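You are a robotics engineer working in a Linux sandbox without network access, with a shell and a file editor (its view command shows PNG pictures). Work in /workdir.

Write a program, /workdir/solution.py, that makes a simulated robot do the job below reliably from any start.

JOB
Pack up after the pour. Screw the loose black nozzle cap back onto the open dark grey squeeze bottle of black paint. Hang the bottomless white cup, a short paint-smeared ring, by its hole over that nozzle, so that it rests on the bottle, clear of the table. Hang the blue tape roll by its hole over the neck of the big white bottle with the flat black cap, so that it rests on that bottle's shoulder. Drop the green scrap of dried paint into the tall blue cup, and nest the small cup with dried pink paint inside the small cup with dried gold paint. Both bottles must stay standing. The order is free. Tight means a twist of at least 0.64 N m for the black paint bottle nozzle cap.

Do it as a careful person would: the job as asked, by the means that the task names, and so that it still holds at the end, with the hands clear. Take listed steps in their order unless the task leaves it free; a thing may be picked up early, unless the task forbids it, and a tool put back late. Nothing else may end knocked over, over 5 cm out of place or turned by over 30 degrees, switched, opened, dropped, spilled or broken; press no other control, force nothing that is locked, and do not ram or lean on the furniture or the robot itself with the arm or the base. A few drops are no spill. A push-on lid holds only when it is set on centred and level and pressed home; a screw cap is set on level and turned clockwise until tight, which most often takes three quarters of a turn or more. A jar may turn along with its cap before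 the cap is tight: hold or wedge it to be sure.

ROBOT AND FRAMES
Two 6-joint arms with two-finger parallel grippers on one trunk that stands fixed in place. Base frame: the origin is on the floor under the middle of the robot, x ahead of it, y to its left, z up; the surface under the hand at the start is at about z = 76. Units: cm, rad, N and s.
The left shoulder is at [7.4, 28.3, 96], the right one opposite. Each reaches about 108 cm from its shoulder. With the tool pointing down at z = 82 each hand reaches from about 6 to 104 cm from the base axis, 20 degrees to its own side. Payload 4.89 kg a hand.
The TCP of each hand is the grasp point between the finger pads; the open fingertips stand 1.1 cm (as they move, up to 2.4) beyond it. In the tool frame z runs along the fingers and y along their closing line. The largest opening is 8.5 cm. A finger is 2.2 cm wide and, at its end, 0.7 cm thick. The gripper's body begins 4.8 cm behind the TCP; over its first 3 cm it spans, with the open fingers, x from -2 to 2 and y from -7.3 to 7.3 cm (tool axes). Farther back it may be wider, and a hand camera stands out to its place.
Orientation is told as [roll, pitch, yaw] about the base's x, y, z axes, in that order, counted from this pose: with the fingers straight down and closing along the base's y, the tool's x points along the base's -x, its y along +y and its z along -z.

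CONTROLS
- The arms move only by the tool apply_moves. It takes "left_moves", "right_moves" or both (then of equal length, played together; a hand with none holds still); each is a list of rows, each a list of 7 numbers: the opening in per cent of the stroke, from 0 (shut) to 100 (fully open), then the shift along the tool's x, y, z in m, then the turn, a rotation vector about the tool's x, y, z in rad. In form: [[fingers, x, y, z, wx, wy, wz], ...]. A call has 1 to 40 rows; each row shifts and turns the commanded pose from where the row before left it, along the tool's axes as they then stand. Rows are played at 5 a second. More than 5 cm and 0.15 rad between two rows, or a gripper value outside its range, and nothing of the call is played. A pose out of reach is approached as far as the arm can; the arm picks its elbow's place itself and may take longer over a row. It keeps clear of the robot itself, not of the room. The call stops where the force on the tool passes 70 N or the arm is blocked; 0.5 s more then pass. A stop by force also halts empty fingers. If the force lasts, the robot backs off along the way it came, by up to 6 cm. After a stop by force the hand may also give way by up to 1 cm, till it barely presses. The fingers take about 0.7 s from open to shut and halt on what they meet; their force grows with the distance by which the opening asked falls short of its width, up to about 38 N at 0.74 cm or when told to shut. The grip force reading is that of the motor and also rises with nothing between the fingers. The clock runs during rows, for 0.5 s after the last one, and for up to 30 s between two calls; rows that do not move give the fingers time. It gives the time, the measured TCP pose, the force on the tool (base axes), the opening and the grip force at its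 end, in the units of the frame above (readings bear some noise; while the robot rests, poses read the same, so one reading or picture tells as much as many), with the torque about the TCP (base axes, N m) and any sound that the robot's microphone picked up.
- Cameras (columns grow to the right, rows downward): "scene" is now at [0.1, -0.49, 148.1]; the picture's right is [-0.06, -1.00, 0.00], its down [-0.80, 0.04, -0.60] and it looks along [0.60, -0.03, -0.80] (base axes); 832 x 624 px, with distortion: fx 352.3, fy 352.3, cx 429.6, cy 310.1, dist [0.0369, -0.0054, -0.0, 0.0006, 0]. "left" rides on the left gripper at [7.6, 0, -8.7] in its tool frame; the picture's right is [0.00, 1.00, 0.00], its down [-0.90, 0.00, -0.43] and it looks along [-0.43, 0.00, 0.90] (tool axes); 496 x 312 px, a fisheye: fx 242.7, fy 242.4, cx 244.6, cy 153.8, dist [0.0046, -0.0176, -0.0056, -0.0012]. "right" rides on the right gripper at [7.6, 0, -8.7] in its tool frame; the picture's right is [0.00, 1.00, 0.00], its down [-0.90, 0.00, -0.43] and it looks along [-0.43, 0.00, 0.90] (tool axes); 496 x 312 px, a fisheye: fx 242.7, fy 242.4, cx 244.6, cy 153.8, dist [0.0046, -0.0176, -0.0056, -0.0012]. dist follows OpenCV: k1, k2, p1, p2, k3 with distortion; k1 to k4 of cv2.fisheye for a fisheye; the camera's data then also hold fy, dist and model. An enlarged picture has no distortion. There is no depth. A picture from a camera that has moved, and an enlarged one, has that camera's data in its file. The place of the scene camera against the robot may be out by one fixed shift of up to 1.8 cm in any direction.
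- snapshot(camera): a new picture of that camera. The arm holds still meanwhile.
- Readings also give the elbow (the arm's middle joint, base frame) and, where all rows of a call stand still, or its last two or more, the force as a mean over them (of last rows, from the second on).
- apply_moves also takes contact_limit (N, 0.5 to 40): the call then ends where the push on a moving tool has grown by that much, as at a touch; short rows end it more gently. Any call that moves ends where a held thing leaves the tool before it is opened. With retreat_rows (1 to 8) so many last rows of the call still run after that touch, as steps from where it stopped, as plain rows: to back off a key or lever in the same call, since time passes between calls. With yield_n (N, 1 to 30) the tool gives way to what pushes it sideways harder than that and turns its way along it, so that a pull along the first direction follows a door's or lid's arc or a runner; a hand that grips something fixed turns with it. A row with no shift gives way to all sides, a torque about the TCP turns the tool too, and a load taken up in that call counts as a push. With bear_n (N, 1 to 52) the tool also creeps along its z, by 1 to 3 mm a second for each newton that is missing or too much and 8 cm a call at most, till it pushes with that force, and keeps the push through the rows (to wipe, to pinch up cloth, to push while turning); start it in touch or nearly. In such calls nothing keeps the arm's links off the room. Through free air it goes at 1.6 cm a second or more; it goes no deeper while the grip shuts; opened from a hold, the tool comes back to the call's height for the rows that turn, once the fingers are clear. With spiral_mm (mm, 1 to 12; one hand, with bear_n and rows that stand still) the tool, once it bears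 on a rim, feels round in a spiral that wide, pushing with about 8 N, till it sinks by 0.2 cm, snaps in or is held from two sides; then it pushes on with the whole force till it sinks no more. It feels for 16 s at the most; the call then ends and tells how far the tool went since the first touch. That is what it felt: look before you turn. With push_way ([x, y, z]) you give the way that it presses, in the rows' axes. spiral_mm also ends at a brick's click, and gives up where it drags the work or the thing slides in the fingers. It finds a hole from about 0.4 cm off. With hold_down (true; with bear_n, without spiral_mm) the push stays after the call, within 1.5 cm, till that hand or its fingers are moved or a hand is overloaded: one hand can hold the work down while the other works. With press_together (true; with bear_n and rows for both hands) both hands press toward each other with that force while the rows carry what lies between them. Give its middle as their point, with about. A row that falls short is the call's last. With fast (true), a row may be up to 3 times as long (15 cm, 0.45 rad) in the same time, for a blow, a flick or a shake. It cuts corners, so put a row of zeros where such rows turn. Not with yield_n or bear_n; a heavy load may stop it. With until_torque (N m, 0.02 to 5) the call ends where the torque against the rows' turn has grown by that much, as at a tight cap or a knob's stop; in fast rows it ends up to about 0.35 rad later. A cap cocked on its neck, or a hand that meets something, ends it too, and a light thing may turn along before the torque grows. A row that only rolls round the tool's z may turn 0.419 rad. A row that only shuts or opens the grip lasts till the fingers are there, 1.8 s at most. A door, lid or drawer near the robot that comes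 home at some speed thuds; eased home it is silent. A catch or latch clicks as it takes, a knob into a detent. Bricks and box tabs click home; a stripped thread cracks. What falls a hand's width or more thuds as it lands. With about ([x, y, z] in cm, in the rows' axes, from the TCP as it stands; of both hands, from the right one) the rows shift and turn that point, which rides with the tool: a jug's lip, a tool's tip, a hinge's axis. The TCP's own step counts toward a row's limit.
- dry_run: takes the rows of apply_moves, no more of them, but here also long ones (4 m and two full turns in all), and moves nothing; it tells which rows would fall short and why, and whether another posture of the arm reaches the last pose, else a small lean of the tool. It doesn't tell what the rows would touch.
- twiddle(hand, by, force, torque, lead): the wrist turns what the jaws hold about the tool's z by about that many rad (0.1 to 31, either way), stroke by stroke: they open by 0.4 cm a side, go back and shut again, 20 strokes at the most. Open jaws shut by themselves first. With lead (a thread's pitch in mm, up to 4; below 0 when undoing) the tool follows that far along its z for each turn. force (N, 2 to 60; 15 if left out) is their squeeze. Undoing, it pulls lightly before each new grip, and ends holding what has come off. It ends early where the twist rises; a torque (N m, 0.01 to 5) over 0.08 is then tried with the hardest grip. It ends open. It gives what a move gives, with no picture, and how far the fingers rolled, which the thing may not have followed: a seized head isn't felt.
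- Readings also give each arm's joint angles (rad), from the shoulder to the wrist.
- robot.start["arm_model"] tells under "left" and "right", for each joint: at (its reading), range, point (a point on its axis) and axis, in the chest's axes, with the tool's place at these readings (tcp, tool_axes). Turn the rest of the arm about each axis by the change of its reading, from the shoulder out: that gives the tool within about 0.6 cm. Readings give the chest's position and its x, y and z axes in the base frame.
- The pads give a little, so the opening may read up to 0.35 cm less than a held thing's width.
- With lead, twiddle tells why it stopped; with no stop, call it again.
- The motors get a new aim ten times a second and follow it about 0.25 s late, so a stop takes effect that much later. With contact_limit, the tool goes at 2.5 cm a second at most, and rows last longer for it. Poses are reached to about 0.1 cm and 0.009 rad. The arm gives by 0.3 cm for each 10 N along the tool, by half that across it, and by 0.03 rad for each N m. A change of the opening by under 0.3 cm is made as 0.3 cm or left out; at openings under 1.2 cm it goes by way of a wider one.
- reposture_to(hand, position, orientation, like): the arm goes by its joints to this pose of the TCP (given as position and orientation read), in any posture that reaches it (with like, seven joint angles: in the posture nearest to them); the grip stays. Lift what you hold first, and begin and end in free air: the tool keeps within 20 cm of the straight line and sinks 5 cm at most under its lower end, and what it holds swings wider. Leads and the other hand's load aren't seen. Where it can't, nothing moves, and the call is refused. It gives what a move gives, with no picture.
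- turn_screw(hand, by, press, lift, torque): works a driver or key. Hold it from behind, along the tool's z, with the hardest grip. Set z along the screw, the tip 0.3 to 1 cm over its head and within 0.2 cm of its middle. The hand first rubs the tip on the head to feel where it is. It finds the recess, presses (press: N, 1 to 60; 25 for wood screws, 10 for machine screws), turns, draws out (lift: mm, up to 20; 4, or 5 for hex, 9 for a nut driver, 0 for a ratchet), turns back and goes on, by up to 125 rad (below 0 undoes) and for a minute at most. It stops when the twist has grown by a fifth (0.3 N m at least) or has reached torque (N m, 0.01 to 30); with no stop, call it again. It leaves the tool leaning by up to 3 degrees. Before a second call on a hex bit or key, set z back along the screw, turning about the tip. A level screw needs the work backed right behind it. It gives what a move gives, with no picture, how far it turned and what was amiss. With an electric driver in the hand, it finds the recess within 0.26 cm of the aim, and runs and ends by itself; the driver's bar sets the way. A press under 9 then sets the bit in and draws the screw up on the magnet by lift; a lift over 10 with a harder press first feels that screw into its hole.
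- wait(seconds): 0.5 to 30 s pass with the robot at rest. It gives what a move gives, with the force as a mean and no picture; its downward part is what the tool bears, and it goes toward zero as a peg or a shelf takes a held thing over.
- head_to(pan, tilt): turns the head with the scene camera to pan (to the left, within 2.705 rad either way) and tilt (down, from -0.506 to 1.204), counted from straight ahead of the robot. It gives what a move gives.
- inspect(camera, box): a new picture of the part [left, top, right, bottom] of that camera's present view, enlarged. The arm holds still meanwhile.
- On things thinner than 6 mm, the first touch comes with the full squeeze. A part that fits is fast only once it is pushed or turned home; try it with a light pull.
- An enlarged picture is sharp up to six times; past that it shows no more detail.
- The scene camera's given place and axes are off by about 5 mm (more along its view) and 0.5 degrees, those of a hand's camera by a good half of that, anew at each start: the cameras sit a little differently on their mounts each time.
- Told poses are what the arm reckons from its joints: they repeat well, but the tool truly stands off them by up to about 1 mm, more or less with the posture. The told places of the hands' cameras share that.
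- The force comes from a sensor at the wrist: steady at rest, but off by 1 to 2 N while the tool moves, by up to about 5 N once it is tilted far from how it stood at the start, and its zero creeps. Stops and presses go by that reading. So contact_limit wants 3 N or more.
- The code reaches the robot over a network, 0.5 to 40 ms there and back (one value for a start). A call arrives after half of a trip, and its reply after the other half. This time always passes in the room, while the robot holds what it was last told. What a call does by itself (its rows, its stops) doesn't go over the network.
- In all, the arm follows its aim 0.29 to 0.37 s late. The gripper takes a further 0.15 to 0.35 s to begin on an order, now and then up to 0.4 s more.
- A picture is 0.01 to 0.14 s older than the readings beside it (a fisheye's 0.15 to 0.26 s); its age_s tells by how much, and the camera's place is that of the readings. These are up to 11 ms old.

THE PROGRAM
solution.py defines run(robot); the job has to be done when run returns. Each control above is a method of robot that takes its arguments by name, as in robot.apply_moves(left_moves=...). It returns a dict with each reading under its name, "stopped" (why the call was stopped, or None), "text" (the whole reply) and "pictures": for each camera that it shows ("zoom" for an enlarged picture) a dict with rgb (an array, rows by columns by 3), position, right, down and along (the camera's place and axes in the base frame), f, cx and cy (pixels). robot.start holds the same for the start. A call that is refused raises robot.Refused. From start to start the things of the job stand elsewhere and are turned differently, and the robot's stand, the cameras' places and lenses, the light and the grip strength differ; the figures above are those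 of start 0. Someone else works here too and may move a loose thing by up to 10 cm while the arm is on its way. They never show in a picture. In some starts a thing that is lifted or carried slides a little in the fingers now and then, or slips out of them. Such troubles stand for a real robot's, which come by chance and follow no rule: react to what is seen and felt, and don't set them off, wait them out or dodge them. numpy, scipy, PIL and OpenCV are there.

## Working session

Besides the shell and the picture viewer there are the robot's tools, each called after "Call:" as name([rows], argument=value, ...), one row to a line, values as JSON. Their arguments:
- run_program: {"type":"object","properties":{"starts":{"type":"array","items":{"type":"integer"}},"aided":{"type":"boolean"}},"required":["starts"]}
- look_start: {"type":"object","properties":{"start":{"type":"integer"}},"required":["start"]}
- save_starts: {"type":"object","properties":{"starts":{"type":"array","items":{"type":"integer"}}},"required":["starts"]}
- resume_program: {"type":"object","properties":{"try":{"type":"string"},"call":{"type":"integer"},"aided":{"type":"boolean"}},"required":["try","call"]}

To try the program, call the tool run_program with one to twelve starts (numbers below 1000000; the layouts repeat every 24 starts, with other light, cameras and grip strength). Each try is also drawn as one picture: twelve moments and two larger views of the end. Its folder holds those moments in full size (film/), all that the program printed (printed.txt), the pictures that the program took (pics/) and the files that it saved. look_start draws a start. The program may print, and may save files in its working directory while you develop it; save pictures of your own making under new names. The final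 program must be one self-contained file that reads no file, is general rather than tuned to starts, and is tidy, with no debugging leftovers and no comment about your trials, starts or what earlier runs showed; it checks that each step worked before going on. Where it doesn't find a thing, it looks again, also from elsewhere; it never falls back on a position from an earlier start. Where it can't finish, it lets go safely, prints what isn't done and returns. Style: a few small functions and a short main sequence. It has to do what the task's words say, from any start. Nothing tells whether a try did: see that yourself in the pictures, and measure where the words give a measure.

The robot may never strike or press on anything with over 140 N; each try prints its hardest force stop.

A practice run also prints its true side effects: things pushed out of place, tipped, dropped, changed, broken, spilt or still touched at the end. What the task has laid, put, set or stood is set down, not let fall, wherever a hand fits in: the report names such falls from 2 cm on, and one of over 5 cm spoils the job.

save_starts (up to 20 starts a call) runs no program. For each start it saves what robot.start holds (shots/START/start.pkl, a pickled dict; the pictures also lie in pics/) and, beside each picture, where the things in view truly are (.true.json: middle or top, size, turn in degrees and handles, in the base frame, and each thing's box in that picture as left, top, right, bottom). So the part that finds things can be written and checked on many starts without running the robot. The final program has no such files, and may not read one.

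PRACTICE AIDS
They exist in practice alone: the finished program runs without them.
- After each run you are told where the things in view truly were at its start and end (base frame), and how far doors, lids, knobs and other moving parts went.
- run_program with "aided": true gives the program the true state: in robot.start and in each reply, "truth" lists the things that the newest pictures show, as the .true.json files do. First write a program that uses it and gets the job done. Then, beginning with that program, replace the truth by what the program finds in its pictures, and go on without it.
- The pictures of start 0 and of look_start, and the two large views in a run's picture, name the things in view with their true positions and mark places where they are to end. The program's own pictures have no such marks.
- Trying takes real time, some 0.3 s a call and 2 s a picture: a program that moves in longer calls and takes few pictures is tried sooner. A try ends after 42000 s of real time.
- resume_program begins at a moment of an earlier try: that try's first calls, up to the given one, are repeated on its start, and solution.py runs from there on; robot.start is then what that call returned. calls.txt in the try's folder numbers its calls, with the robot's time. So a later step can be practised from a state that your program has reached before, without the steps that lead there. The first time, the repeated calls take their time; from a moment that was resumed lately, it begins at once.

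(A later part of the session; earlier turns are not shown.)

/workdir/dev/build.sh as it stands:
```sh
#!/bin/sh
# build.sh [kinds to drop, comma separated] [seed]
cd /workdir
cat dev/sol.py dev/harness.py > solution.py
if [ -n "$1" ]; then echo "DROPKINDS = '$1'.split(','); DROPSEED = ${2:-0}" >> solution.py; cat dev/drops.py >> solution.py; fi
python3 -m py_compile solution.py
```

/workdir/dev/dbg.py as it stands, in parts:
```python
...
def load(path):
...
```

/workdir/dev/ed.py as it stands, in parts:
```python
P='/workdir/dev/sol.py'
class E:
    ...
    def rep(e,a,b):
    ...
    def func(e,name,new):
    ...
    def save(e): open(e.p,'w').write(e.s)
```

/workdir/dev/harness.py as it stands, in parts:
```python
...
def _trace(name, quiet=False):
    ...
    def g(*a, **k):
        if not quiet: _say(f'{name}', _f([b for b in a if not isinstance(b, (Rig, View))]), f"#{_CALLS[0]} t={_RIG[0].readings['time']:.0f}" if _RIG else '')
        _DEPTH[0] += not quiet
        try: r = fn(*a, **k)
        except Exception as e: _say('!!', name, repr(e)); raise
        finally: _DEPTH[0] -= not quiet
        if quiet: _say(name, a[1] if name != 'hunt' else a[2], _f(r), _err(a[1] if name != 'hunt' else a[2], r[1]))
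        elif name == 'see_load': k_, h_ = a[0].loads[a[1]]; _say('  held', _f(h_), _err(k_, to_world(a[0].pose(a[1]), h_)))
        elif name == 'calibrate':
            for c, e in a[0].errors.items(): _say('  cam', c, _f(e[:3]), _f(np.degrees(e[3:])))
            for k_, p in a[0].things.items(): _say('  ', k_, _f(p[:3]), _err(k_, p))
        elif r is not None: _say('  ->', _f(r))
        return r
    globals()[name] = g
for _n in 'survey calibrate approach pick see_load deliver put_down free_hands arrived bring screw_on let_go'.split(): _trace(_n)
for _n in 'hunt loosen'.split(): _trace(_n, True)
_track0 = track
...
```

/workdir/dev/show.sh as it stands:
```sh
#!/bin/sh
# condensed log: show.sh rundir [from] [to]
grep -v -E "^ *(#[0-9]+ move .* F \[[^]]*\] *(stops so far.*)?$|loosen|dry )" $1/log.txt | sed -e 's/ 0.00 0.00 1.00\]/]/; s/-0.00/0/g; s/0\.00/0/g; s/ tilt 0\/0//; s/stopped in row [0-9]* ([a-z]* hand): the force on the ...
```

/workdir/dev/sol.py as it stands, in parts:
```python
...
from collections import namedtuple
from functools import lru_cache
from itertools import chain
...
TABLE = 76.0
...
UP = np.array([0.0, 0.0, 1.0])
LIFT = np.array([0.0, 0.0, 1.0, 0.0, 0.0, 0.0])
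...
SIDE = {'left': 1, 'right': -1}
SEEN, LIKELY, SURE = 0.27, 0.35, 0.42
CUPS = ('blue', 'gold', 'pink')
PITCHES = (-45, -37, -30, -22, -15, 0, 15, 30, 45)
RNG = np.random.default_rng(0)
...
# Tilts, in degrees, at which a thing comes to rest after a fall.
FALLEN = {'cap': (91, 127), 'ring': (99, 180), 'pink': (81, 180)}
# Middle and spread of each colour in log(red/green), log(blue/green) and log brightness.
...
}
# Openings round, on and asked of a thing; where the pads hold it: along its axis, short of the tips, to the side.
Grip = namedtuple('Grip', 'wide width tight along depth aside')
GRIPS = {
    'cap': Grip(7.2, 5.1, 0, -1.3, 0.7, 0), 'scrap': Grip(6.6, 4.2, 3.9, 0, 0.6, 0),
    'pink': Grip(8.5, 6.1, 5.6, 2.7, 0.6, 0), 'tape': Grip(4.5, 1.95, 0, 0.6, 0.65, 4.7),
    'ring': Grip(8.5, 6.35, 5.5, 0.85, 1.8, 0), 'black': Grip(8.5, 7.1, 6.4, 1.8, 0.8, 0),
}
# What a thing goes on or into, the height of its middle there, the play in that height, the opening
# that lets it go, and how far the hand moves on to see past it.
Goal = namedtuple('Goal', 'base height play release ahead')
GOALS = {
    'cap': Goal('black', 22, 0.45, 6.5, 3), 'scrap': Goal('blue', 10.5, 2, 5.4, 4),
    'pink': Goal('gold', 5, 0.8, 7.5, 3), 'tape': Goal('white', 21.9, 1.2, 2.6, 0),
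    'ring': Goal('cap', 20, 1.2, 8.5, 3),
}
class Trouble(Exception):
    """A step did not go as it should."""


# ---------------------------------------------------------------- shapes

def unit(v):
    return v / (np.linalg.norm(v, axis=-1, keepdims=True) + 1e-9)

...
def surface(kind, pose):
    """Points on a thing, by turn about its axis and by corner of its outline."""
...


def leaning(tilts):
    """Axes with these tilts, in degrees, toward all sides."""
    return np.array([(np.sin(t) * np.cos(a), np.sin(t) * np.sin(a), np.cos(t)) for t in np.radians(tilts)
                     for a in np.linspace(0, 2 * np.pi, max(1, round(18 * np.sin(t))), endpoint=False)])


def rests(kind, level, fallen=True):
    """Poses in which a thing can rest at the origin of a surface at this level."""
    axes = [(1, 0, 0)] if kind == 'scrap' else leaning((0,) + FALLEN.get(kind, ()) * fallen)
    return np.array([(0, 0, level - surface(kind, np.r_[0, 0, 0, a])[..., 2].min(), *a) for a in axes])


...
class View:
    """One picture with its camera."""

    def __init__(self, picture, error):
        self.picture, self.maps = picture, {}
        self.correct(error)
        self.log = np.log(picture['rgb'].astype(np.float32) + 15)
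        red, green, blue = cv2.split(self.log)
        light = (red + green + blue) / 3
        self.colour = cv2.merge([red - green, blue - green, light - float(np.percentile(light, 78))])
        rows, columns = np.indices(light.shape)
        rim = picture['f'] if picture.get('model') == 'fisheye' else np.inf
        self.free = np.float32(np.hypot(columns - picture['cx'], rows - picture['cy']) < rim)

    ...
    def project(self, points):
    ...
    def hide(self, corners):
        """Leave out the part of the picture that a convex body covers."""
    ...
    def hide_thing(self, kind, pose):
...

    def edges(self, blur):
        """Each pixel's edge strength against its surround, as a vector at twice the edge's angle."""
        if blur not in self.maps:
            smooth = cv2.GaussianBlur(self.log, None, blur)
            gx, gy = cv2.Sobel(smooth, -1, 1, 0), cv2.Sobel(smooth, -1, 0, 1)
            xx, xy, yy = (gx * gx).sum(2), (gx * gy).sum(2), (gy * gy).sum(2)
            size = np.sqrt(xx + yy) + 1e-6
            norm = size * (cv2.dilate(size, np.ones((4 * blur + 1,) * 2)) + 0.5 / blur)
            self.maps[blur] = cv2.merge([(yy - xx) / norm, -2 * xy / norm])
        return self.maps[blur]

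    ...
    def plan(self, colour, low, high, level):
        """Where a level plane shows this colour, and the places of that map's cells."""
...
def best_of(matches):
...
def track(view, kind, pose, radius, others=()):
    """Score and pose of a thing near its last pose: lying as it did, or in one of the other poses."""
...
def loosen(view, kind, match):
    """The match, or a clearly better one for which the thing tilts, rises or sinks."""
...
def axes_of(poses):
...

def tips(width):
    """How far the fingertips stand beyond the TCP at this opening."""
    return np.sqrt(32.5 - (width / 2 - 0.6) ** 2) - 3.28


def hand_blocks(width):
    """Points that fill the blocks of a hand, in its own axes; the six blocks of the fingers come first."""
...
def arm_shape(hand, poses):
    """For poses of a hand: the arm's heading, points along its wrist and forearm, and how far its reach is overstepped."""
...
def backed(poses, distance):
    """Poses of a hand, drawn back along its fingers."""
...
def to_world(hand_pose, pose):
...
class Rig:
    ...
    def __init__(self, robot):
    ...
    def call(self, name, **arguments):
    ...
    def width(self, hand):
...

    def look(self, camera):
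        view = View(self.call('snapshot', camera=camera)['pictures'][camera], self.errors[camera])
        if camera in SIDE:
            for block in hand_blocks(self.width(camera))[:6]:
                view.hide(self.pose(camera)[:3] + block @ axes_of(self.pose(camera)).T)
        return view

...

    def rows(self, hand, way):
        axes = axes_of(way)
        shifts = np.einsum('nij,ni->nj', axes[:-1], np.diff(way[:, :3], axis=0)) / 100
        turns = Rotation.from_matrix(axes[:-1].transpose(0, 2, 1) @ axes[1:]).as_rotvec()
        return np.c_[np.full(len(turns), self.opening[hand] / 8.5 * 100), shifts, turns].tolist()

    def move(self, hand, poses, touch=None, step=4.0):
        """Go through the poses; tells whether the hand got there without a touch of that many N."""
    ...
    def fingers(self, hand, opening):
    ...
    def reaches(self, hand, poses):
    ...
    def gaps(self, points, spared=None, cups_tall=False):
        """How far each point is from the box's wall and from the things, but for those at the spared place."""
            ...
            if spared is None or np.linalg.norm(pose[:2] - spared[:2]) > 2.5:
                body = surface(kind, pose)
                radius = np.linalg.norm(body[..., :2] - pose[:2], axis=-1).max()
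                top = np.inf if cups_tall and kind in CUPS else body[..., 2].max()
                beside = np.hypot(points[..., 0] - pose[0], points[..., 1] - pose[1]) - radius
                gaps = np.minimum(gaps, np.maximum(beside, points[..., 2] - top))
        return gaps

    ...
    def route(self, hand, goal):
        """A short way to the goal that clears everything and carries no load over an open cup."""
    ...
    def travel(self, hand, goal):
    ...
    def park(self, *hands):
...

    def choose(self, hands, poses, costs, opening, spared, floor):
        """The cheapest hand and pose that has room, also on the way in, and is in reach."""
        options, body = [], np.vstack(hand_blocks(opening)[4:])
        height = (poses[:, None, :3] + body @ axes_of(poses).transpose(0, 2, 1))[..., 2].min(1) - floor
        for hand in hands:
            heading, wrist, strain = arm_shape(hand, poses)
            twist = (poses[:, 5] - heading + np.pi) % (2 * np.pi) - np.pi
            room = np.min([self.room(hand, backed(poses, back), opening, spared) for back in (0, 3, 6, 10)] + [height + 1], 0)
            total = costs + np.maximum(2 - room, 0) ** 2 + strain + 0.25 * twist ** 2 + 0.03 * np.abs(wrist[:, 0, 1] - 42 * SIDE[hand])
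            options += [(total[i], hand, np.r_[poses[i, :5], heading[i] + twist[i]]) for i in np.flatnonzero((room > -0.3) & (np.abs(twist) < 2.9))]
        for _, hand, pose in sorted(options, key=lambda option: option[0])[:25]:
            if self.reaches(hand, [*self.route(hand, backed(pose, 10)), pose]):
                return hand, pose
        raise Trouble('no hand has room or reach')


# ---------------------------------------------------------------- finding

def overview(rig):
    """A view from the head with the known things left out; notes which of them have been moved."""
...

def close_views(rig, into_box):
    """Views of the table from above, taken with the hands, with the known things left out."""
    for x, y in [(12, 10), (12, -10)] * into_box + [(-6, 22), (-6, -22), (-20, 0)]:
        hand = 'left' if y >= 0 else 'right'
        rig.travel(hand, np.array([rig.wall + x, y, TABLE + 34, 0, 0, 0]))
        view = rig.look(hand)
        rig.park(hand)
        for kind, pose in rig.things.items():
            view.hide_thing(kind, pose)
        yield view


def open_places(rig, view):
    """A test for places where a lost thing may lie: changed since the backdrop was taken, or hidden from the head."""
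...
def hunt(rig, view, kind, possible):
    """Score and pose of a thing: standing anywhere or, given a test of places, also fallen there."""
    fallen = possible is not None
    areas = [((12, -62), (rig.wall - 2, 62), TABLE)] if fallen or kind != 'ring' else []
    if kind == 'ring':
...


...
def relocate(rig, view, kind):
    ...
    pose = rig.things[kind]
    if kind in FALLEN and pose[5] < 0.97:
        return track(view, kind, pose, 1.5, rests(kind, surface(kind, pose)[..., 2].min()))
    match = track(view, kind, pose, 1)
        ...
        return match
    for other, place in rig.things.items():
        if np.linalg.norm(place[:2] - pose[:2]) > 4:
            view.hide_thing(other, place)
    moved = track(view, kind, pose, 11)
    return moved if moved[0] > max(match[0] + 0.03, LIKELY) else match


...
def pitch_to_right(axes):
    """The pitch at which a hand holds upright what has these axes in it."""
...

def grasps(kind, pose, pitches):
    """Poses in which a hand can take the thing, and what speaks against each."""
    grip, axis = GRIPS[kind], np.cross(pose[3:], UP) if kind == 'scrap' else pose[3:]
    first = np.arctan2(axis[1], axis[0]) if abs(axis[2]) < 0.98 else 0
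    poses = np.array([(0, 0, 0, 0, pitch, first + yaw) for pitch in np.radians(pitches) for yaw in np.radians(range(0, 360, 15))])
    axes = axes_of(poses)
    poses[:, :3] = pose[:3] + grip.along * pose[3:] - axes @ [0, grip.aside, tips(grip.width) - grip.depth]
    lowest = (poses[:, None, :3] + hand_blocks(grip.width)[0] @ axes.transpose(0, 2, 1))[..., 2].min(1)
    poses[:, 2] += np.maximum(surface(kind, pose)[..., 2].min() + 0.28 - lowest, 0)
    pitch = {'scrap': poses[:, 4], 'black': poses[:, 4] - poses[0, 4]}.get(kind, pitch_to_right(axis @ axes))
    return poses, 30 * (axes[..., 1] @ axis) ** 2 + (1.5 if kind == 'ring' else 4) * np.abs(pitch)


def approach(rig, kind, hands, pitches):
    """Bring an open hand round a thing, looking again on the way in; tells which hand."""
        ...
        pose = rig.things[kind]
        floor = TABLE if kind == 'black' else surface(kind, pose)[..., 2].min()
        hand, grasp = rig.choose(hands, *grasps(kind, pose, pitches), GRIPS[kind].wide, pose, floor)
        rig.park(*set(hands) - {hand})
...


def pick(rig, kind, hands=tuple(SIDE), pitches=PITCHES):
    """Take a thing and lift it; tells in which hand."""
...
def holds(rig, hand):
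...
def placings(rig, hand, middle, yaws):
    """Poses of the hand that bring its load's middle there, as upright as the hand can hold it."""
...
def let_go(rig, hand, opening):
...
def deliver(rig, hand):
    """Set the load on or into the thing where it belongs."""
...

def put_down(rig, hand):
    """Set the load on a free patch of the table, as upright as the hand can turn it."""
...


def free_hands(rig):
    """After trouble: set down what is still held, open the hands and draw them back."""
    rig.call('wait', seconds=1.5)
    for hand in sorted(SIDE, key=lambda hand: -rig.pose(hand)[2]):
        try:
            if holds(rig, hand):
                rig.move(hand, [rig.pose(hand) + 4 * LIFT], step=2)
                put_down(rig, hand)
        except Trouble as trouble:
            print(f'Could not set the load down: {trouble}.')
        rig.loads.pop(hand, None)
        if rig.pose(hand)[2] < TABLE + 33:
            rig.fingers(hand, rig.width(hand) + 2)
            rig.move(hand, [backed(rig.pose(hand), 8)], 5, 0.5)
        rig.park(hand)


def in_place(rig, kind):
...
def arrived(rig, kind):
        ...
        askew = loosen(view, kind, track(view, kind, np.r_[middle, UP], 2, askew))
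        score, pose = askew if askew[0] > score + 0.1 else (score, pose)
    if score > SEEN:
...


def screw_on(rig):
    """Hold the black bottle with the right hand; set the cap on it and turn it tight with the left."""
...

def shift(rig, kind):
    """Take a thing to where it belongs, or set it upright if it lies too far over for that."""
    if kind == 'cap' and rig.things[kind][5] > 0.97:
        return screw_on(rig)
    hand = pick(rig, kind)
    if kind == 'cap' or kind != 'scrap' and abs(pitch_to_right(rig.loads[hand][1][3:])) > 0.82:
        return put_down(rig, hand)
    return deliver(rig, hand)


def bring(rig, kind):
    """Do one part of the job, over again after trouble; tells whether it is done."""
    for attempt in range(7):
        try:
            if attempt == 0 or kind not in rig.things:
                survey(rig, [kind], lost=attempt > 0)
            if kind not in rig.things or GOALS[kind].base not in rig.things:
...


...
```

Call:
run_program(starts=[10,3], aided=true)

```text
start 10: the program ran to its end; ended at 178 s after 112 calls; force stops 0; side effects: paint skin on the floor; picture: runs/019_start10/film.png
truly, at the start (base frame, cm): black paint bottle middle [50.0, 5.0, 86.4], turned -90.0 degrees; bottomless plastic cup middle [95.0, 5.0, 86.8], turned -90.0 degrees; masking tape middle [45.0, -32.0, 77.2], turned -90.0 degrees; bottle of titanium white acrylic middle [52.0, -15.0, 88.4], turned -90.0 degrees; dried paint skin middle [38.9, 16.9, 76.6], turned 0.0 degrees; blue rinsing cup middle [52.0, 20.0, 81.5], turned -90.0 degrees; used cup with dried pink paint middle [39.0, -3.0, 79.0], turned -90.0 degrees; used cup with dried gold paint middle [39.0, -17.0, 79.0], turned -90.0 degrees; titanium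 white acrylic cap middle [52.0, -15.0, 100.3], turned -90.0 degrees
truly, at the end (base frame, cm): black paint bottle middle [50.0, 5.0, 86.4], turned -90.0 degrees; bottomless plastic cup middle [95.0, 5.0, 86.8], turned -90.0 degrees; masking tape middle [45.0, -32.0, 77.2], turned -90.0 degrees; bottle of titanium white acrylic middle [52.0, -15.0, 88.4], turned -90.0 degrees; dried paint skin middle [-2.1, 29.1, 0.6], turned 99.0 degrees; blue rinsing cup middle [52.0, 20.0, 81.5], turned -90.0 degrees; used cup with dried pink paint middle [39.0, -3.0, 79.0], turned -90.0 degrees; used cup with dried gold paint middle [39.0, -17.0, 79.0], turned -90.0 degrees; black paint bottle nozzle cap middle [49.0, 33.0, 78.3], turned -90.0 degrees; titanium white acrylic cap middle [52.0, -15.0, 100.3], turned -90.0 degrees

start 3: the program ran to its end; ended at 241 s after 148 calls; force stops 0; side effects: none; picture: runs/019_start3/film.png
truly, at the start (base frame, cm): black paint bottle middle [40.0, 15.0, 86.4], turned -90.0 degrees; bottomless plastic cup middle [85.0, 15.0, 86.8], turned -90.0 degrees; masking tape middle [35.0, -22.0, 77.2], turned -90.0 degrees; bottle of titanium white acrylic middle [42.0, -5.0, 88.4], turned -90.0 degrees; dried paint skin middle [28.9, 26.9, 76.6], turned 0.0 degrees; blue rinsing cup middle [42.0, 30.0, 81.5], turned -90.0 degrees; used cup with dried pink paint middle [29.0, 7.0, 79.0], turned -90.0 degrees; used cup with dried gold paint middle [29.0, -7.0, 79.0], turned -90.0 degrees; titanium white acrylic cap middle [42.0, -5.0, 100.3], turned -90.0 degrees; black paint bottle nozzle cap middle [39.0, 43.0, 78.3], turned -90.0 degrees
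truly, at the end (base frame, cm): black paint bottle middle [40.0, 15.0, 86.4], turned -90.0 degrees; bottomless plastic cup middle [85.0, 15.0, 86.8], turned -90.0 degrees; masking tape middle [35.0, -22.0, 77.2], turned -90.0 degrees; bottle of titanium white acrylic middle [42.0, -5.0, 88.4], turned -90.0 degrees; dried paint skin middle [28.8, 26.7, 76.6], turned 158.0 degrees; blue rinsing cup middle [42.0, 30.0, 81.5], turned -90.0 degrees; used cup with dried pink paint middle [29.0, 7.0, 79.0], turned -90.0 degrees; used cup with dried gold paint middle [29.0, -7.0, 79.0], turned -90.0 degrees; black paint bottle nozzle cap middle [39.0, 43.0, 78.3], turned -90.0 degrees; titanium white acrylic cap middle [42.0, -5.0, 100.3], turned -90.0 degrees; white mixing cup middle [60.0, -51.0, 80.8], turned -90.0 degrees; wooden stir stick middle [58.0, -62.0, 76.1], turned -8.0 degrees; wooden stir stick middle [59.0, -66.0, 76.1], turned 5.0 degrees
```

```bash
cd /workdir && for d in runs/019_*; do echo $d; grep RES $d/log.txt | cut -c5-140; done
```

```text
runs/019_start10
m -0.08 slow 0 off 0.07 tilt 0 rise 0.16 w 4.19 g 6.0 Fz 2.8  up 5.8
m 0.02 slow 0 off 0.35 tilt 0 rise 0.10 w 4.16 g 6.2 Fz 2.4  up 6.1
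m 0.15 slow 0 off -0.18 tilt 0 rise 0.12 w 4.16 g 5.9 Fz 2.4  up 5.8
m -0.08 slow 1 off 0.19 tilt 0 rise 0.11 w 4.16 g 6.9 Fz 4.1  up 6.5
m 0.02 slow 1 off 0.16 tilt 0 rise 0.00 w 4.16 g 7.0 Fz 0.4  up 7.3
m 0.15 slow 1 off -0.07 tilt 0 rise 0.07 w 4.13 g 6.8 Fz 2.6  up 6.0
m -0.08 slow 0 off 0.09 tilt 0 rise 0.02 w 4.22 g 8.6 Fz 3.4  up 8.4
m 0.02 slow 0 off 0.06 tilt 0 rise 0.09 w 4.19 g 7.5 Fz 4.0  up 6.2
m 0.15 slow 0 off 0.10 tilt 0 rise 0.06 w 4.19 g 7.3 Fz 4.1  up 6.9
trouble the left hand fell short
trouble the left hand fell short
trouble the left hand fell short
trouble the left hand fell short
trouble the left hand fell short
trouble the left hand fell short
trouble the left hand fell short
trouble the left hand fell short
trouble the left hand fell short
runs/019_start3
m -0.08 slow 0 off 0.34 tilt 0 rise 0.08 w 4.21 g 7.3 Fz 4.0  up 6.4
m 0.02 slow 0 off -0.07 tilt 0 rise 0.11 w 4.16 g 6.4 Fz 3.1  up 5.9
m 0.15 slow 0 off -0.12 tilt 0 rise 0.09 w 4.13 g 7.4 Fz 0.6  up 7.0
m -0.08 slow 1 off 0.09 tilt 0 rise 0.19 w 4.16 g 6.8 Fz 5.4  up 6.5
m 0.02 slow 1 off 0.25 tilt 0 rise 0.11 w 4.13 g 7.8 Fz 4.8  up 6.3
m 0.15 slow 1 off 0.37 tilt 0 rise 0.13 w 4.13 g 6.7 Fz 4.3  up 6.3
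m -0.08 slow 0 off 0.09 tilt 0 rise 0.12 w 4.21 g 6.7 Fz 4.5  up 5.9
m 0.02 slow 0 off 0.18 tilt 0 rise 0.09 w 4.16 g 7.0 Fz 2.2  up 6.7
m 0.15 slow 0 off 0.25 tilt 0 rise 0.06 w 4.13 g 7.2 Fz 2.8  up 6.7
m -0.08 slow 1 off -0.14 tilt 175 rise 0.11 w 4.21 g 7.8 Fz 4.6  up 7.2
m 0.02 slow 1 off -0.06 tilt 175 rise 0.11 w 4.16 g 6.2 Fz 4.9  up 5.8
m 0.15 slow 1 off 0.30 tilt 175 rise 0.09 w 4.16 g 6.9 Fz 2.5  up 6.2
m -0.08 slow 0 off 0.19 tilt 175 rise 0.11 w 4.21 g 6.1 Fz 4.1  up 5.3
m 0.02 slow 0 off 0.32 tilt 175 rise 0.06 w 4.16 g 6.4 Fz 2.6  up 6.2
m 0.15 slow 0 off 0.13 tilt 175 rise 0.17 w 4.21 g 7.7 Fz 4.8  up 7.1
m -0.08 slow 1 off 0.05 tilt 175 rise 0.11 w 4.21 g 7.4 Fz 4.9  up 6.3
m 0.02 slow 1 off -0.39 tilt 175 rise 0.16 w 4.21 g 8.5 Fz 6.1  up 7.0
m 0.15 slow 1 off 0.29 tilt 175 rise 0.27 w 4.16 g 7.0 Fz 3.7  up 6.0
```

```bash
cd /workdir && python3 - <<'EOF'
import pickle, numpy as np, cv2, glob
fs=sorted(glob.glob('runs/018_start13/c*_scene_overview.pkl'))
a=pickle.load(open(fs[-1],'rb'))[0]['pictures']['scene']['rgb']
fs=sorted(glob.glob('runs/018_start13/c*_approach.pkl'))
b=pickle.load(open(fs[-1-2],'rb'))[0]['pictures']; b=list(b.values())[0]['rgb']
a=cv2.resize(a[40:520,130:730],None,fx=1.6,fy=1.6,interpolation=cv2.INTER_CUBIC)
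cv2.imwrite('/tmp/m.png',a[...,::-1])
EOF
```

```text
(no output)
```

View /tmp/m.png

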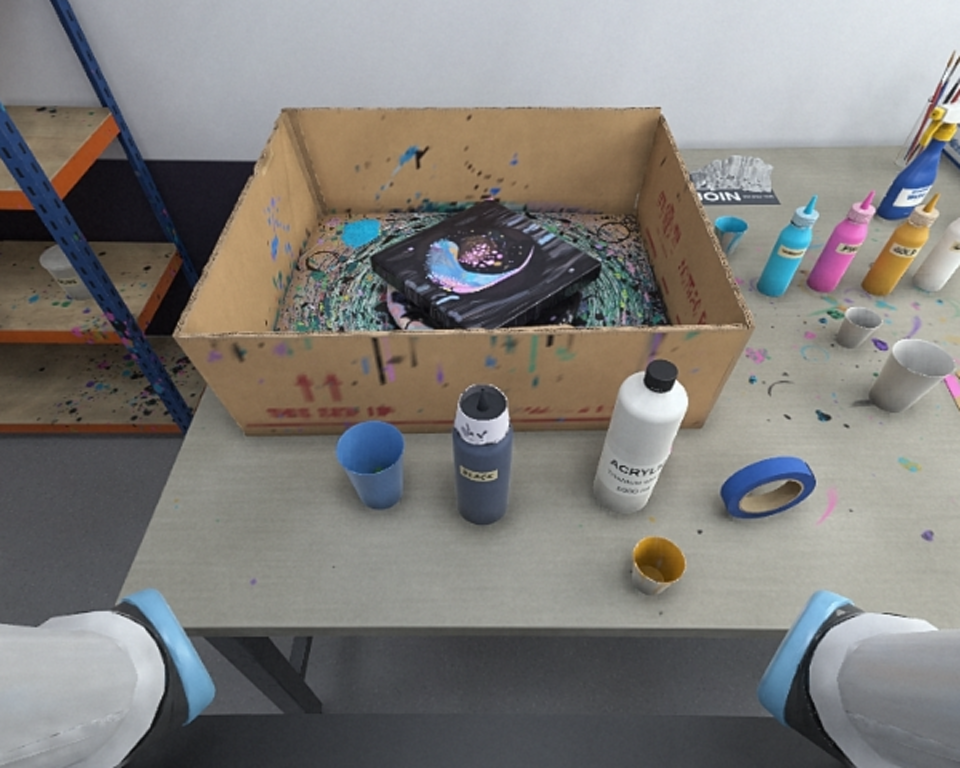

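```bash
cd /workdir && sh dev/show.sh runs/017_start1 1 2000 | sed -n '/^    deliver (left)/,/^bring (scrap/p' | cut -c1-170 | grep -v -E "^ *(->)" | head -40; echo =====;  sh dev/show.sh runs/018_start13 1 2000 | sed -n '/FORCED DROP pink/,/^bring (ring/p' | cut -c1-150 | grep -v -E "^ *(->|track pink (0.8|2) |arrived|free_h|pick|approach|!! pick)" | head -50
```

```text
    deliver (left) #39 t=74
      choose (left,[49.83 14.84 98.08 0 0 -0.26]) room [7.89] wall 62.80
      see_load (left) #41 t=79
        held [0.03 -0.03 -0.04 0.04 -0.01 -1.00] ERR [0.03 -0.03 -0.14] tilt 2/1
      track black 1 (0.49,[49.99 14.98 86.40]) ERR [-0.01 -0.02 0]
      #45 move left [49.97 14.98 98.93 0 0.04 -0.26] w 5.0 38.8 F [-0.5, 0.7, 0.8] TOUCH
      #46 deliver left [50.05 14.95 97.92 0 0.03 -0.26] w 5.0 39.1 F [0.0, 0.2, 1.6] stopped in row 5 (left hand): it sank and bears again, or is the left tool went since
      let_go (left,6.50) #46 t=90
        #47 fingers left [50.05 14.95 97.92 0 0.03 -0.26] w 6.48 0.0 F [-0.1, 0.3, 0.3] 
    #51 screw_on left [50.05 14.90 97.89 0 0 -0.54] w 7.52 0.1 F [-0.3, 0.9, 0.0] the twist at the wrist rose to the torque asked for fingers rolled: 4.625 strokes: 4 sto
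    #52 fingers left [50.05 14.90 97.90 0 0 -0.54] w 8.52 0.2 F [-0.1, 0.9, 0.1] 
    #55 fingers right [49.31 14.33 88.45 0 -1.14 0.78] w 8.52 0.0 F [1.4, 4.0, 0.4] 
  arrived (cap) #57 t=144
    track cap 0.45 (0.54,[49.79 14.80 98.00]) ERR [-0.21 -0.20 0.10]
bring (scrap) #59 t=144
=====
    FORCED DROP pink 11 14 [36.90 -21.11 95.73 0 0 0.26]
    !! deliver Trouble('forced drop')
    #159 fingers right [36.89 -21.11 95.73 0 0 0.26] w 7.64 0.1 F [0.4, 0.3, -0.1] 
  survey ((pink)) #164 t=317
    hunt pink (0.48,[43.33 -26.95 78.62 0.98 -0.14 0.16]) ERR [0.03 0.15 0.02] tilt 81/81
      choose (right,[45.59 -27.61 80.21 0 -0.38 0.64]) room [0.31] wall 57.80
      track pink 1.5 (0.52,[43.26 -27.06 78.62 0.98 -0.14 0.16]) ERR [-0.04 0.04 0.02] tilt 81/81
      track pink 1.5 (0.52,[43.31 -27.06 78.62 0.98 -0.14 0.16]) ERR [0.01 0.04 0.02] tilt 81/81
      #172 move right [45.41 -27.84 80.74 0 -0.39 0.65] w 8.52 0.0 F [1.3, 0.4, -0.4] TOUCH
      choose (right,[45.57 -27.73 80.21 0 -0.38 0.64]) room [0.37] wall 57.80
      track pink 1.5 (0.53,[43.33 -27.24 78.62 0.98 -0.15 0.16]) ERR [-0.07 0.06 0.02] tilt 81/81
      track pink 1.5 (0.51,[43.35 -27.22 78.62 0.98 -0.14 0.16]) ERR [-0.05 0.08 0.02] tilt 81/81
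      track pink 1.5 (0.36,[43.64 -27.30 78.62 0.98 -0.14 0.16]) ERR [0.34 0.10 0.02] tilt 81/80
    #182 fingers right [45.81 -27.92 80.04 -0.01 -0.38 0.64] w 5.64 0.1 F [0.9, 0.6, -0.3] 
    #184 fingers right [45.81 -27.92 80.04 -0.01 -0.38 0.64] w 7.64 0.0 F [0.9, 0.4, -0.3] 
  survey ((pink)) #189 t=357
    hunt pink (0.46,[43.53 -28.43 78.62 0.97 -0.21 0.16]) ERR [-0.07 0.17 0.02] tilt 81/80
      choose (right,[46.38 -29.21 80.26 0 0.26 -0.74]) room [0.47] wall 57.80
      track pink 1.5 (0.48,[43.67 -28.50 78.62 0.95 -0.26 0.16]) ERR [0.07 0.10 0.02] tilt 81/80
      track pink 1.5 (0.52,[43.63 -28.57 78.62 0.96 -0.23 0.16]) ERR [0.03 0.03 0.02] tilt 81/80
      track pink 1.5 (0.49,[43.65 -28.57 78.62 0.96 -0.24 0.16]) ERR [0.05 0.03 0.02] tilt 81/80
    #200 fingers right [46.52 -29.37 80.21 0 0.26 -0.74] w 5.64 0.0 F [-0.6, 0.7, 0.4] 
    #202 fingers right [46.52 -29.37 80.21 0 0.26 -0.74] w 7.64 0.1 F [-0.9, 0.7, 0.3] 
  survey ((pink)) #207 t=387
    hunt pink (0.48,[43.84 -27.63 78.62 0.98 -0.14 0.16]) ERR [0.04 0.17 0.02] tilt 81/81
      choose (right,[46.73 -28.21 80.26 0 0.26 -0.67]) room [-0.25] wall 57.80
      track pink 1.5 (0.52,[43.93 -27.67 78.62 0.97 -0.16 0.16]) ERR [0.13 0.13 0.02] tilt 81/81
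      track pink 1.5 (0.47,[43.94 -27.75 78.62 0.98 -0.15 0.16]) ERR [0.14 0.05 0.02] tilt 81/81
      track pink 1.5 (0.46,[43.90 -27.82 78.62 0.98 -0.13 0.16]) ERR [0.10 -0.02 0.02] tilt 81/81
    #218 fingers right [46.79 -28.38 80.24 0 0.27 -0.67] w 5.64 0.0 F [-0.8, 0.7, 0.6] 
    #220 fingers right [46.79 -28.38 80.24 0 0.27 -0.67] w 7.64 0.0 F [-0.7, 0.6, 0.6] 
      choose (right,[37.03 -23.33 87.06 0 0 -0.39]) room [1.05] wall 57.80
      track pink 1.5 (0.18,[34.20 -22.09 84.97 0.89 -0.35 0.30]) ERR [-9.90 5.01 6.37] tilt 72/81
      choose (right,[36.42 -22.28 88.63 0 -0.26 -0.25]) room [2.81] wall 57.80
      track pink 1.5 (0.13,[32.23 -22.08 86.36 0 0 -1.00]) ERR [-11.87 5.02 7.76] tilt 180/81
      !! approach Trouble('lost sight of the pink')
    #235 fingers right [33.98 -21.61 98.33 0 -0.26 -0.26] w 8.52 0.1 F [1.2, -0.7, -0.4] 
  survey ((pink)) #240 t=438
    hunt pink (0.45,[44.10 -26.92 78.62 0.98 -0.08 0.16]) ERR [0 0.18 0.02] tilt 81/81
      choose (right,[46.40 -27.45 80.21 0 -0.38 0.70]) room [-0.10] wall 57.80
      track pink 1.5 (0.55,[44.07 -27.02 78.62 0.98 -0.09 0.16]) ERR [-0.03 0.08 0.02] tilt 81/81
      track pink 1.5 (0.50,[44.05 -27.05 78.62 0.98 -0.08 0.16]) ERR [-0.05 0.05 0.02] tilt 81/81
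      #248 move right [46.19 -27.68 80.74 0 -0.39 0.71] w 8.52 0.0 F [1.0, 0.4, -0.7] TOUCH
      choose (right,[46.35 -27.57 80.21 0 -0.38 0.70]) room [0] wall 57.80
      track pink 1.5 (0.55,[44.16 -27.67 78.62 0.98 -0.08 0.16]) ERR [-0.04 0.03 0.02] tilt 81/80
      track pink 1.5 (0.53,[44.14 -27.66 78.62 0.98 -0.08 0.16]) ERR [-0.06 0.04 0.02] tilt 81/80
      track pink 1.5 (0.48,[44.16 -27.77 78.62 0.98 -0.09 0.16]) ERR [-0.04 0.03 0.02] tilt 81/81
    #258 fingers right [46.48 -28.31 80.21 0 -0.39 0.70] w 5.64 0.1 F [0.7, 0.4, -0.1] 
    #260 fingers right [46.48 -28.31 80.21 0 -0.39 0.70] w 7.64 0.1 F [0.8, 0.3, -0.3] 
  survey ((pink)) #265 t=478
```

```bash
cd /workdir && cp dev/sol.py dev/sol_v1.py && cat > /tmp/e2.py <<'EOF'
import sys; sys.path.insert(0,'/workdir/dev')
from ed import E
e=E()
e.rep("PITCHES = (-45,","PITCHES = (-60, -45,")
e.rep("'pink': (81, 180)}","'pink': (81, 180), 'tape': (90,)}")
e.block("# Openings round, on and asked","# What a thing goes on",'''# Openings round, on and asked of a thing; where the pads hold it: along its axis, short of the tips, to the
# side; and by how many rad the fingers may slant against it.
Grip = namedtuple('Grip', 'wide width tight along depth aside slant')
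GRIPS = {
    'cap': Grip(7.2, 5.1, 0, -1.3, 0.7, 0, 2.0), 'scrap': Grip(6.6, 4.2, 3.9, 0, 0.6, 0, 0.3),
    'pink': Grip(8.5, 6.1, 5.6, 2.7, 0.6, 0, 2.4), 'tape': Grip(4.5, 1.95, 0, 0.6, 0.65, 4.7, 0.8),
    'ring': Grip(8.5, 6.35, 5.5, 0.85, 1.8, 0, 2.7), 'black': Grip(8.5, 7.1, 6.4, 1.8, 0.8, 0, 1),
}
''')
e.rep("Goal('white', 21.9, 1.2, 2.6, 0)","Goal('white', 21.9, 1.9, 2.6, 0)")
e.rep('''    """A step did not go as it should."""
''','''    """A step did not go as it should."""


class Cramped(Trouble):
    """No hand has the room or the reach for a step."""
''')
e.rep('''def leaning(tilts):''','''def bounds(kind, pose):
    """The heights of a thing's foot and top, and its radius on the floor plan."""
    points = surface(kind, pose)
    return points[..., 2].min(), points[..., 2].max(), np.linalg.norm(points[..., :2] - pose[:2], axis=-1).max()


def leaning(tilts):''')
e.rep("level - surface(kind, np.r_[0, 0, 0, a])[..., 2].min(), *a)","level - bounds(kind, np.r_[0, 0, 0, a])[0], *a)")
e.rep('''    def __init__(self, picture, error):
        self.picture, self.maps = picture, {}''','''    def __init__(self, camera, picture, error):
        self.camera, self.picture, self.maps = camera, picture, {}''')
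e.rep('''    def edges(self, blur):''','''    def hide_things(self, things):
        for kind, pose in things.items():
            self.hide_thing(kind, pose)

    def edges(self, blur):''')
e.rep('''def tips(width):''','''def hand_turns(pitches, step, first=0):
    """Poses of a hand at the origin, with these pitches and a yaw every step degrees from the first on."""
    yaws = first + np.radians(range(0, 360, step))
    return np.array([(0, 0, 0, 0, pitch, yaw) for pitch in np.radians(pitches) for yaw in yaws])


def tips(width):''')
e.block("    def look(self, camera):","    def rows(self",'''    def view(self, camera, picture):
        view = View(camera, picture, self.errors[camera])
        if camera in SIDE:
            for block in hand_blocks(self.width(camera))[:6]:
                view.hide(self.pose(camera)[:3] + block @ axes_of(self.pose(camera)).T)
        return view

    def look(self, camera):
        return self.view(camera, self.call('snapshot', camera=camera)['pictures'][camera])

    def zoom(self, view, point):
        """An enlarged view of what lies round a point."""
        size = np.array(view.free.shape[::-1])
        corner = np.clip(np.array(view.project(point)) - 0.2 * size, 0, 0.6 * size)
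        box = np.r_[corner, corner + 0.4 * size].astype(int).tolist()
        return self.view(view.camera, self.call('inspect', camera=view.camera, box=box)['pictures']['zoom'])

''')
e.rep('''                body = surface(kind, pose)
                radius = np.linalg.norm(body[..., :2] - pose[:2], axis=-1).max()
                top = np.inf if cups_tall and kind in CUPS else body[..., 2].max()
                beside = np.hypot(points[..., 0] - pose[0], points[..., 1] - pose[1]) - radius
                gaps = np.minimum(gaps, np.maximum(beside, points[..., 2] - top))
''','''                _, top, radius = bounds(kind, pose)
                beside = np.hypot(points[..., 0] - pose[0], points[..., 1] - pose[1]) - radius
                above = -np.inf if cups_tall and kind in CUPS else points[..., 2] - top
                gaps = np.minimum(gaps, np.maximum(beside, above))
''')
e.func('choose','''
    def choose(self, hands, poses, costs, opening, spared, floor):
        """The cheapest hand and pose that has room, also on the way in, and is in reach."""
        options, body = [], np.vstack(hand_blocks(opening)[4:])
        height = (poses[:, None, :3] + body @ axes_of(poses).transpose(0, 2, 1))[..., 2].min(1) - floor
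        for hand in hands:
            heading, arm, strain = arm_shape(hand, poses)
            twist = (poses[:, 5] - heading + np.pi) % (2 * np.pi) - np.pi
            room = [self.room(hand, backed(poses, back), opening, spared) for back in (0, 3, 6, 10)]
            room = np.min([*room, height, arm[..., 2].min(1) - TABLE - 5], 0)
            total = costs + np.maximum(2 - room, 0) ** 2 + strain + 0.25 * twist ** 2
            total += 0.03 * np.abs(arm[:, 0, 1] - 42 * SIDE[hand])
            for i in np.flatnonzero((room > -0.3) & (np.abs(twist) < 2.9)):
                options.append((total[i], hand, np.r_[poses[i, :5], heading[i] + twist[i]]))
        for _, hand, pose in sorted(options, key=lambda option: option[0])[:25]:
            if self.reaches(hand, [*self.route(hand, backed(pose, 10)), pose]):
                return hand, pose
        raise Cramped('no hand has room or reach')
''')
e.func('close_views','''
def close_views(rig, into_box):
    """Views of the table from above, taken with the hands, with the known things left out."""
    for x, y in [(12, 15), (12, -5)] * into_box + [(-2, 22), (-2, -18), (-2, 2), (-18, 30), (-18, -20)]:
        hand = 'left' if y >= 0 else 'right'
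        rig.park(*set(SIDE) - {hand})
        rig.opening[hand] = 8.5
        rig.travel(hand, np.array([rig.wall + x, y, TABLE + 34, 0, 0, 0]))
        view = rig.look(hand)
        view.hide_things(rig.things)
        yield view
''')
e.rep("areas = [((12, -62), (rig.wall - 2, 62), TABLE)]","areas = [((rig.wall - 33, -62), (rig.wall - 2, 62), TABLE)]")
e.func('survey','''
def confirm(rig, view, kind, pose, fallen):
    """Score and pose of a thing in an enlarged view of the place where it seems to be."""
    view = rig.zoom(view, pose[:3])
    view.hide_things(rig.things)
    return loosen(view, kind, track(view, kind, pose, 1.5, rests(kind, bounds(kind, pose)[0], fallen)))


def survey(rig, wanted, lost=False):
    """Find the wanted things: from the head and, while one is in doubt, from above with the hands."""
    best = dict.fromkeys(wanted, (SEEN, None))
    for kind in wanted:
        rig.things.pop(kind, None)
    first = overview(rig)
    possible = open_places(rig, first) if lost else None
    rig.backdrop = rig.backdrop if lost else first
    for view in chain([first], close_views(rig, 'ring' in wanted)):
        for kind in filter(lambda kind: kind not in rig.things, 2 * wanted):
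            score, pose = hunt(rig, view, kind, possible)
            if score > SEEN / 2:
                view.hide_thing(kind, pose)
                match = (score, pose) if score > SURE and not lost else confirm(rig, view, kind, pose, lost)
                best[kind] = best_of([best[kind], match])
            if best[kind][0] > LIKELY:
                rig.things[kind] = best[kind][1]
        if all(kind in rig.things for kind in wanted):
            break
    rig.things.update({kind: pose for kind, (score, pose) in best.items() if score > SEEN})
''')
e.rep("rests(kind, surface(kind, pose)[..., 2].min()))","rests(kind, bounds(kind, pose)[0]))")
e.rep('''    for other, place in rig.things.items():
        if np.linalg.norm(place[:2] - pose[:2]) > 4:
            view.hide_thing(other, place)
''','''    view.hide_things({other: place for other, place in rig.things.items() if np.linalg.norm((place - pose)[:2]) > 4})
''')
e.func('grasps','''
def grasps(kind, pose, pitches):
    """Poses in which a hand can take the thing, and what speaks against each."""
    grip, axis = GRIPS[kind], np.cross(pose[3:], UP) if kind == 'scrap' else pose[3:]
    poses = hand_turns(pitches, 15, np.arctan2(axis[1], axis[0]) if abs(axis[2]) < 0.98 else 0)
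    axes = axes_of(poses)
    slant = {'scrap': poses[:, 4], 'black': poses[:, 4] - poses[0, 4]}.get(kind, pitch_to_right(axis @ axes))
    back = tips(grip.width) - grip.depth - 0.6 * np.sin(slant[:, None]) ** 2
    poses[:, :3] = pose[:3] + grip.along * pose[3:] - grip.aside * axes[..., 1] - back * axes[..., 2]
    lowest = (poses[:, None, :3] + hand_blocks(grip.width)[0] @ axes.transpose(0, 2, 1))[..., 2].min(1)
    poses[:, 2] += np.maximum(bounds(kind, pose)[0] + 0.05 - lowest, 0)
    skew, slant = np.abs(axes[..., 1] @ axis), np.abs(slant) / grip.slant
    return poses, np.where((skew < 0.28) & (slant < 1), 30 * skew ** 2 + 4 * slant, np.inf)
''')
e.rep("(room > -0.3) & (np.abs(twist) < 2.9))","(room > -0.3) & (np.abs(twist) < 2.9) & np.isfinite(costs))")
e.rep("else surface(kind, pose)[..., 2].min()\n","else bounds(kind, pose)[0]\n")
e.func('put_down','''
def crowding(rig, spots, spared=None):
    """What speaks against a thing lying at each spot of the table: other things and the table's edges."""
    outside = np.abs(spots[:, :2] - [rig.wall - 17, rig.things['black'][1]]) - [8, 32]
    return 3 * np.maximum(outside, 0).sum(1) - np.minimum(rig.gaps(spots, spared), 10)


def put_down(rig, hand):
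    """Set the load on a free patch of the table, as upright as the hand can turn it; the cap goes on the left."""
    kind, held = rig.loads[hand]
    sides = rig.things['black'][1] + np.arange(20 if kind == 'cap' else -32, 33, 4)
    spots = np.array([(rig.wall - back, y, 0) for back in (23, 19, 15, 11) for y in sides])
    costs = crowding(rig, spots) + 0.03 * np.linalg.norm(spots[:, :2] - rig.pose(hand)[:2], axis=1)
    poses = np.vstack([placings(rig, hand, spot, np.radians(range(0, 360, 30))) for spot in spots])
    poses[:, 2] += TABLE - bounds(kind, to_world(poses[0], held))[0]
    pose = rig.choose([hand], poses, np.repeat(costs, 12), GOALS[kind].release, None, TABLE)[1]
    rig.travel(hand, pose + 5 * LIFT)
    rig.move(hand, [pose], 3, 0.4)
    let_go(rig, hand, GOALS[kind].release)


def nudge(rig, kind):
    """Push a thing that no hand can take toward free table, with shut fingers."""
    pose, ways, turns = rig.things[kind], leaning([90]), hand_turns((-55, -40, -20, 0), 30)
    foot, _, radius = bounds(kind, pose)
    if foot > TABLE + 0.4:
        raise Trouble(f'the {kind} can be neither taken nor pushed')
    costs = crowding(rig, pose[:3] + 6 * ways, pose) + 5 * np.maximum(radius - rig.gaps(pose[:3] + 3 * ways, pose), 0)
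    turns[:, :3] = np.r_[pose[:2], TABLE + 0.15] - axes_of(turns) @ [-1.1, 0, tips(0)]
    pushes = np.repeat(np.c_[ways, 0 * ways], len(turns), 0)
    poses = np.tile(turns, (len(ways), 1)) - (radius + 2.3) * pushes
    room = np.min([rig.room(hand, poses + far * pushes, 0, pose) for hand in SIDE for far in (3.5, 7)], 0)
    costs = np.repeat(costs, len(turns)) + np.where(room > 0, np.maximum(2 - room, 0) ** 2, np.inf)
    hand, start = rig.choose(SIDE, poses, costs, 0, None, TABLE)
    push = pushes[np.abs(poses - start)[:, :5].sum(1).argmin()]
    rig.park(*set(SIDE) - {hand})
    rig.fingers(hand, 0)
    rig.travel(hand, backed(start, 10))
    if rig.move(hand, [start], 5, 0.5):
        rig.move(hand, [start + 7 * push], 8, 0.4)
    rig.move(hand, [backed(rig.pose(hand), 10)], step=2)
''')
e.func('free_hands','''
def free_hands(rig):
    """After trouble: set down what is still held, open the hands and draw them back."""
    rig.call('wait', seconds=1.5)
    for hand in sorted(SIDE, key=lambda hand: -rig.pose(hand)[2]):
        with noting(f'the load of the {hand} hand'):
            if holds(rig, hand):
                rig.move(hand, [rig.pose(hand) + 4 * LIFT], step=2)
                put_down(rig, hand)
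        rig.loads.pop(hand, None)
        with noting(f'drawing the {hand} hand back'):
            if rig.pose(hand)[2] < TABLE + 33:
                rig.fingers(hand, rig.width(hand) + 2)
                rig.move(hand, [backed(rig.pose(hand), 8)], 5, 0.5)
        with noting(f'parking the {hand} hand'):
            rig.park(hand)
''')
e.rep('''

# ---------------------------------------------------------------- shapes
''','''

@contextmanager
def noting(subject):
    """Report trouble and carry on."""
    try:
        yield
    except Trouble as trouble:
        print(f'Trouble with {subject}: {trouble}.')


# ---------------------------------------------------------------- shapes
''')
e.rep("from functools import","from contextlib import contextmanager\nfrom functools import")
e.rep('''        score, pose = askew if askew[0] > score + 0.1 else (score, pose)''','''        score, pose = askew if askew[0] > max(score + 0.1, LIKELY) else (score, pose)''')
e.func('shift','''
def shift(rig, kind):
    """Take a thing to where it belongs, or first to where it stands upright and free."""
    if kind == 'cap' and rig.things[kind][5] > 0.97:
        try:
            return screw_on(rig)
        except Cramped:
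            free_hands(rig)
    try:
        hand = pick(rig, kind)
    except Cramped:
        return nudge(rig, kind)
    if kind == 'cap' or kind != 'scrap' and abs(pitch_to_right(rig.loads[hand][1][3:])) > 0.82:
        return put_down(rig, hand)
    return deliver(rig, hand)
''')
e.rep("for attempt in range(7):","for attempt in range(9):")
e.save()
EOF
python3 /tmp/e2.py && sed -i "s/'survey calibrate approach pick see_load deliver put_down/'survey calibrate nudge approach pick see_load deliver put_down/; s/for _n in 'hunt loosen'.split()/for _n in 'hunt loosen confirm'.split()/; s/a\[1\] if name != 'hunt' else a\[2\]/a[1] if name == 'loosen' else a[2]/g" dev/harness.py && sh dev/build.sh cap,scrap,pink,tape,ring && python3 - <<'EOF'
import sys; sys.path.insert(0,'/workdir/dev')
from dbg import *
import time
f=sorted(glob.glob('/workdir/runs/018_start11/c*_scene_overview.pkl'))[-1]
rig,cam,T,reply=load(f)
rig.things['ring']=np.array([48.2,-13.8,79.01,0.65,0.75,-0.16]); print(rig.things)
rig.reaches=lambda *a: True
rig.opening=dict(left=8.5,right=8.5)
try: print(rig.choose(SIDE,*grasps('ring',rig.things['ring'],PITCHES),8.5,rig.things['ring'],TABLE))
except Cramped as e: print(e)
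rig.move=lambda h,p,*a,**k: print('move',h,np.round(p[-1],2)) or True
rig.fingers=lambda *a: None
t=time.time(); nudge(rig,'ring'); print(time.time()-t)
rig.things.pop('ring'); rig.things['scrap']=np.array([50.2,8.1,76.65,0.78,0.63,0]); nudge(rig,'scrap')
EOF
```

```text
{'black': array([50.02256319,  0.10790601, 86.4       ,  0.        ,  0.        ,
        1.        ]), 'white': array([ 51.92452753, -19.91764547,  88.5       ,   0.        ,
         0.        ,   1.        ]), 'blue': array([51.94845217, 15.07339812, 81.5       ,  0.        ,  0.        ,
        1.        ]), 'gold': array([ 38.90732008, -22.02836642,  78.975     ,   0.        ,
         0.        ,   1.        ]), 'cap': array([ 5.00882763e+01, -5.24822644e-02,  9.80000000e+01,  0.00000000e+00,
        0.00000000e+00,  1.00000000e+00]), 'pink': array([ 38.87109606, -21.92605696,  81.        ,   0.        ,
         0.        ,   1.        ]), 'tape': array([ 52.16059329, -20.24920424,  97.9       ,   0.        ,
         0.        ,   1.        ]), 'ring': array([ 48.2 , -13.8 ,  79.01,   0.65,   0.75,  -0.16])}
no hand has room or reach
move right [ 34.81 -11.5   84.93   0.    -0.7   -0.52]
move right [ 40.37 -14.71  77.27   0.    -0.7   -0.52]
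move right [ 46.95 -12.32  77.27   0.    -0.7   -0.52]
move right [ 3.9680e+01 -5.1790e+01  1.2411e+02 -1.0000e-02 -1.0000e-02 -0.0000e+00]
0.5499796867370605Traceback (most recent call last):
  File "<stdin>", line 14, in <module>
  File "/workdir/dev/sol.py", line 849, in nudge
    hand, start = rig.choose(SIDE, poses, costs, 0, None, TABLE)
                  ~~~~~~~~~~^^^^^^^^^^^^^^^^^^^^^^^^^^^^^^^^^^^^
  File "/workdir/dev/sol.py", line 557, in choose
    raise Cramped('no hand has room or reach')
sol.Cramped: no hand has room or reach
```

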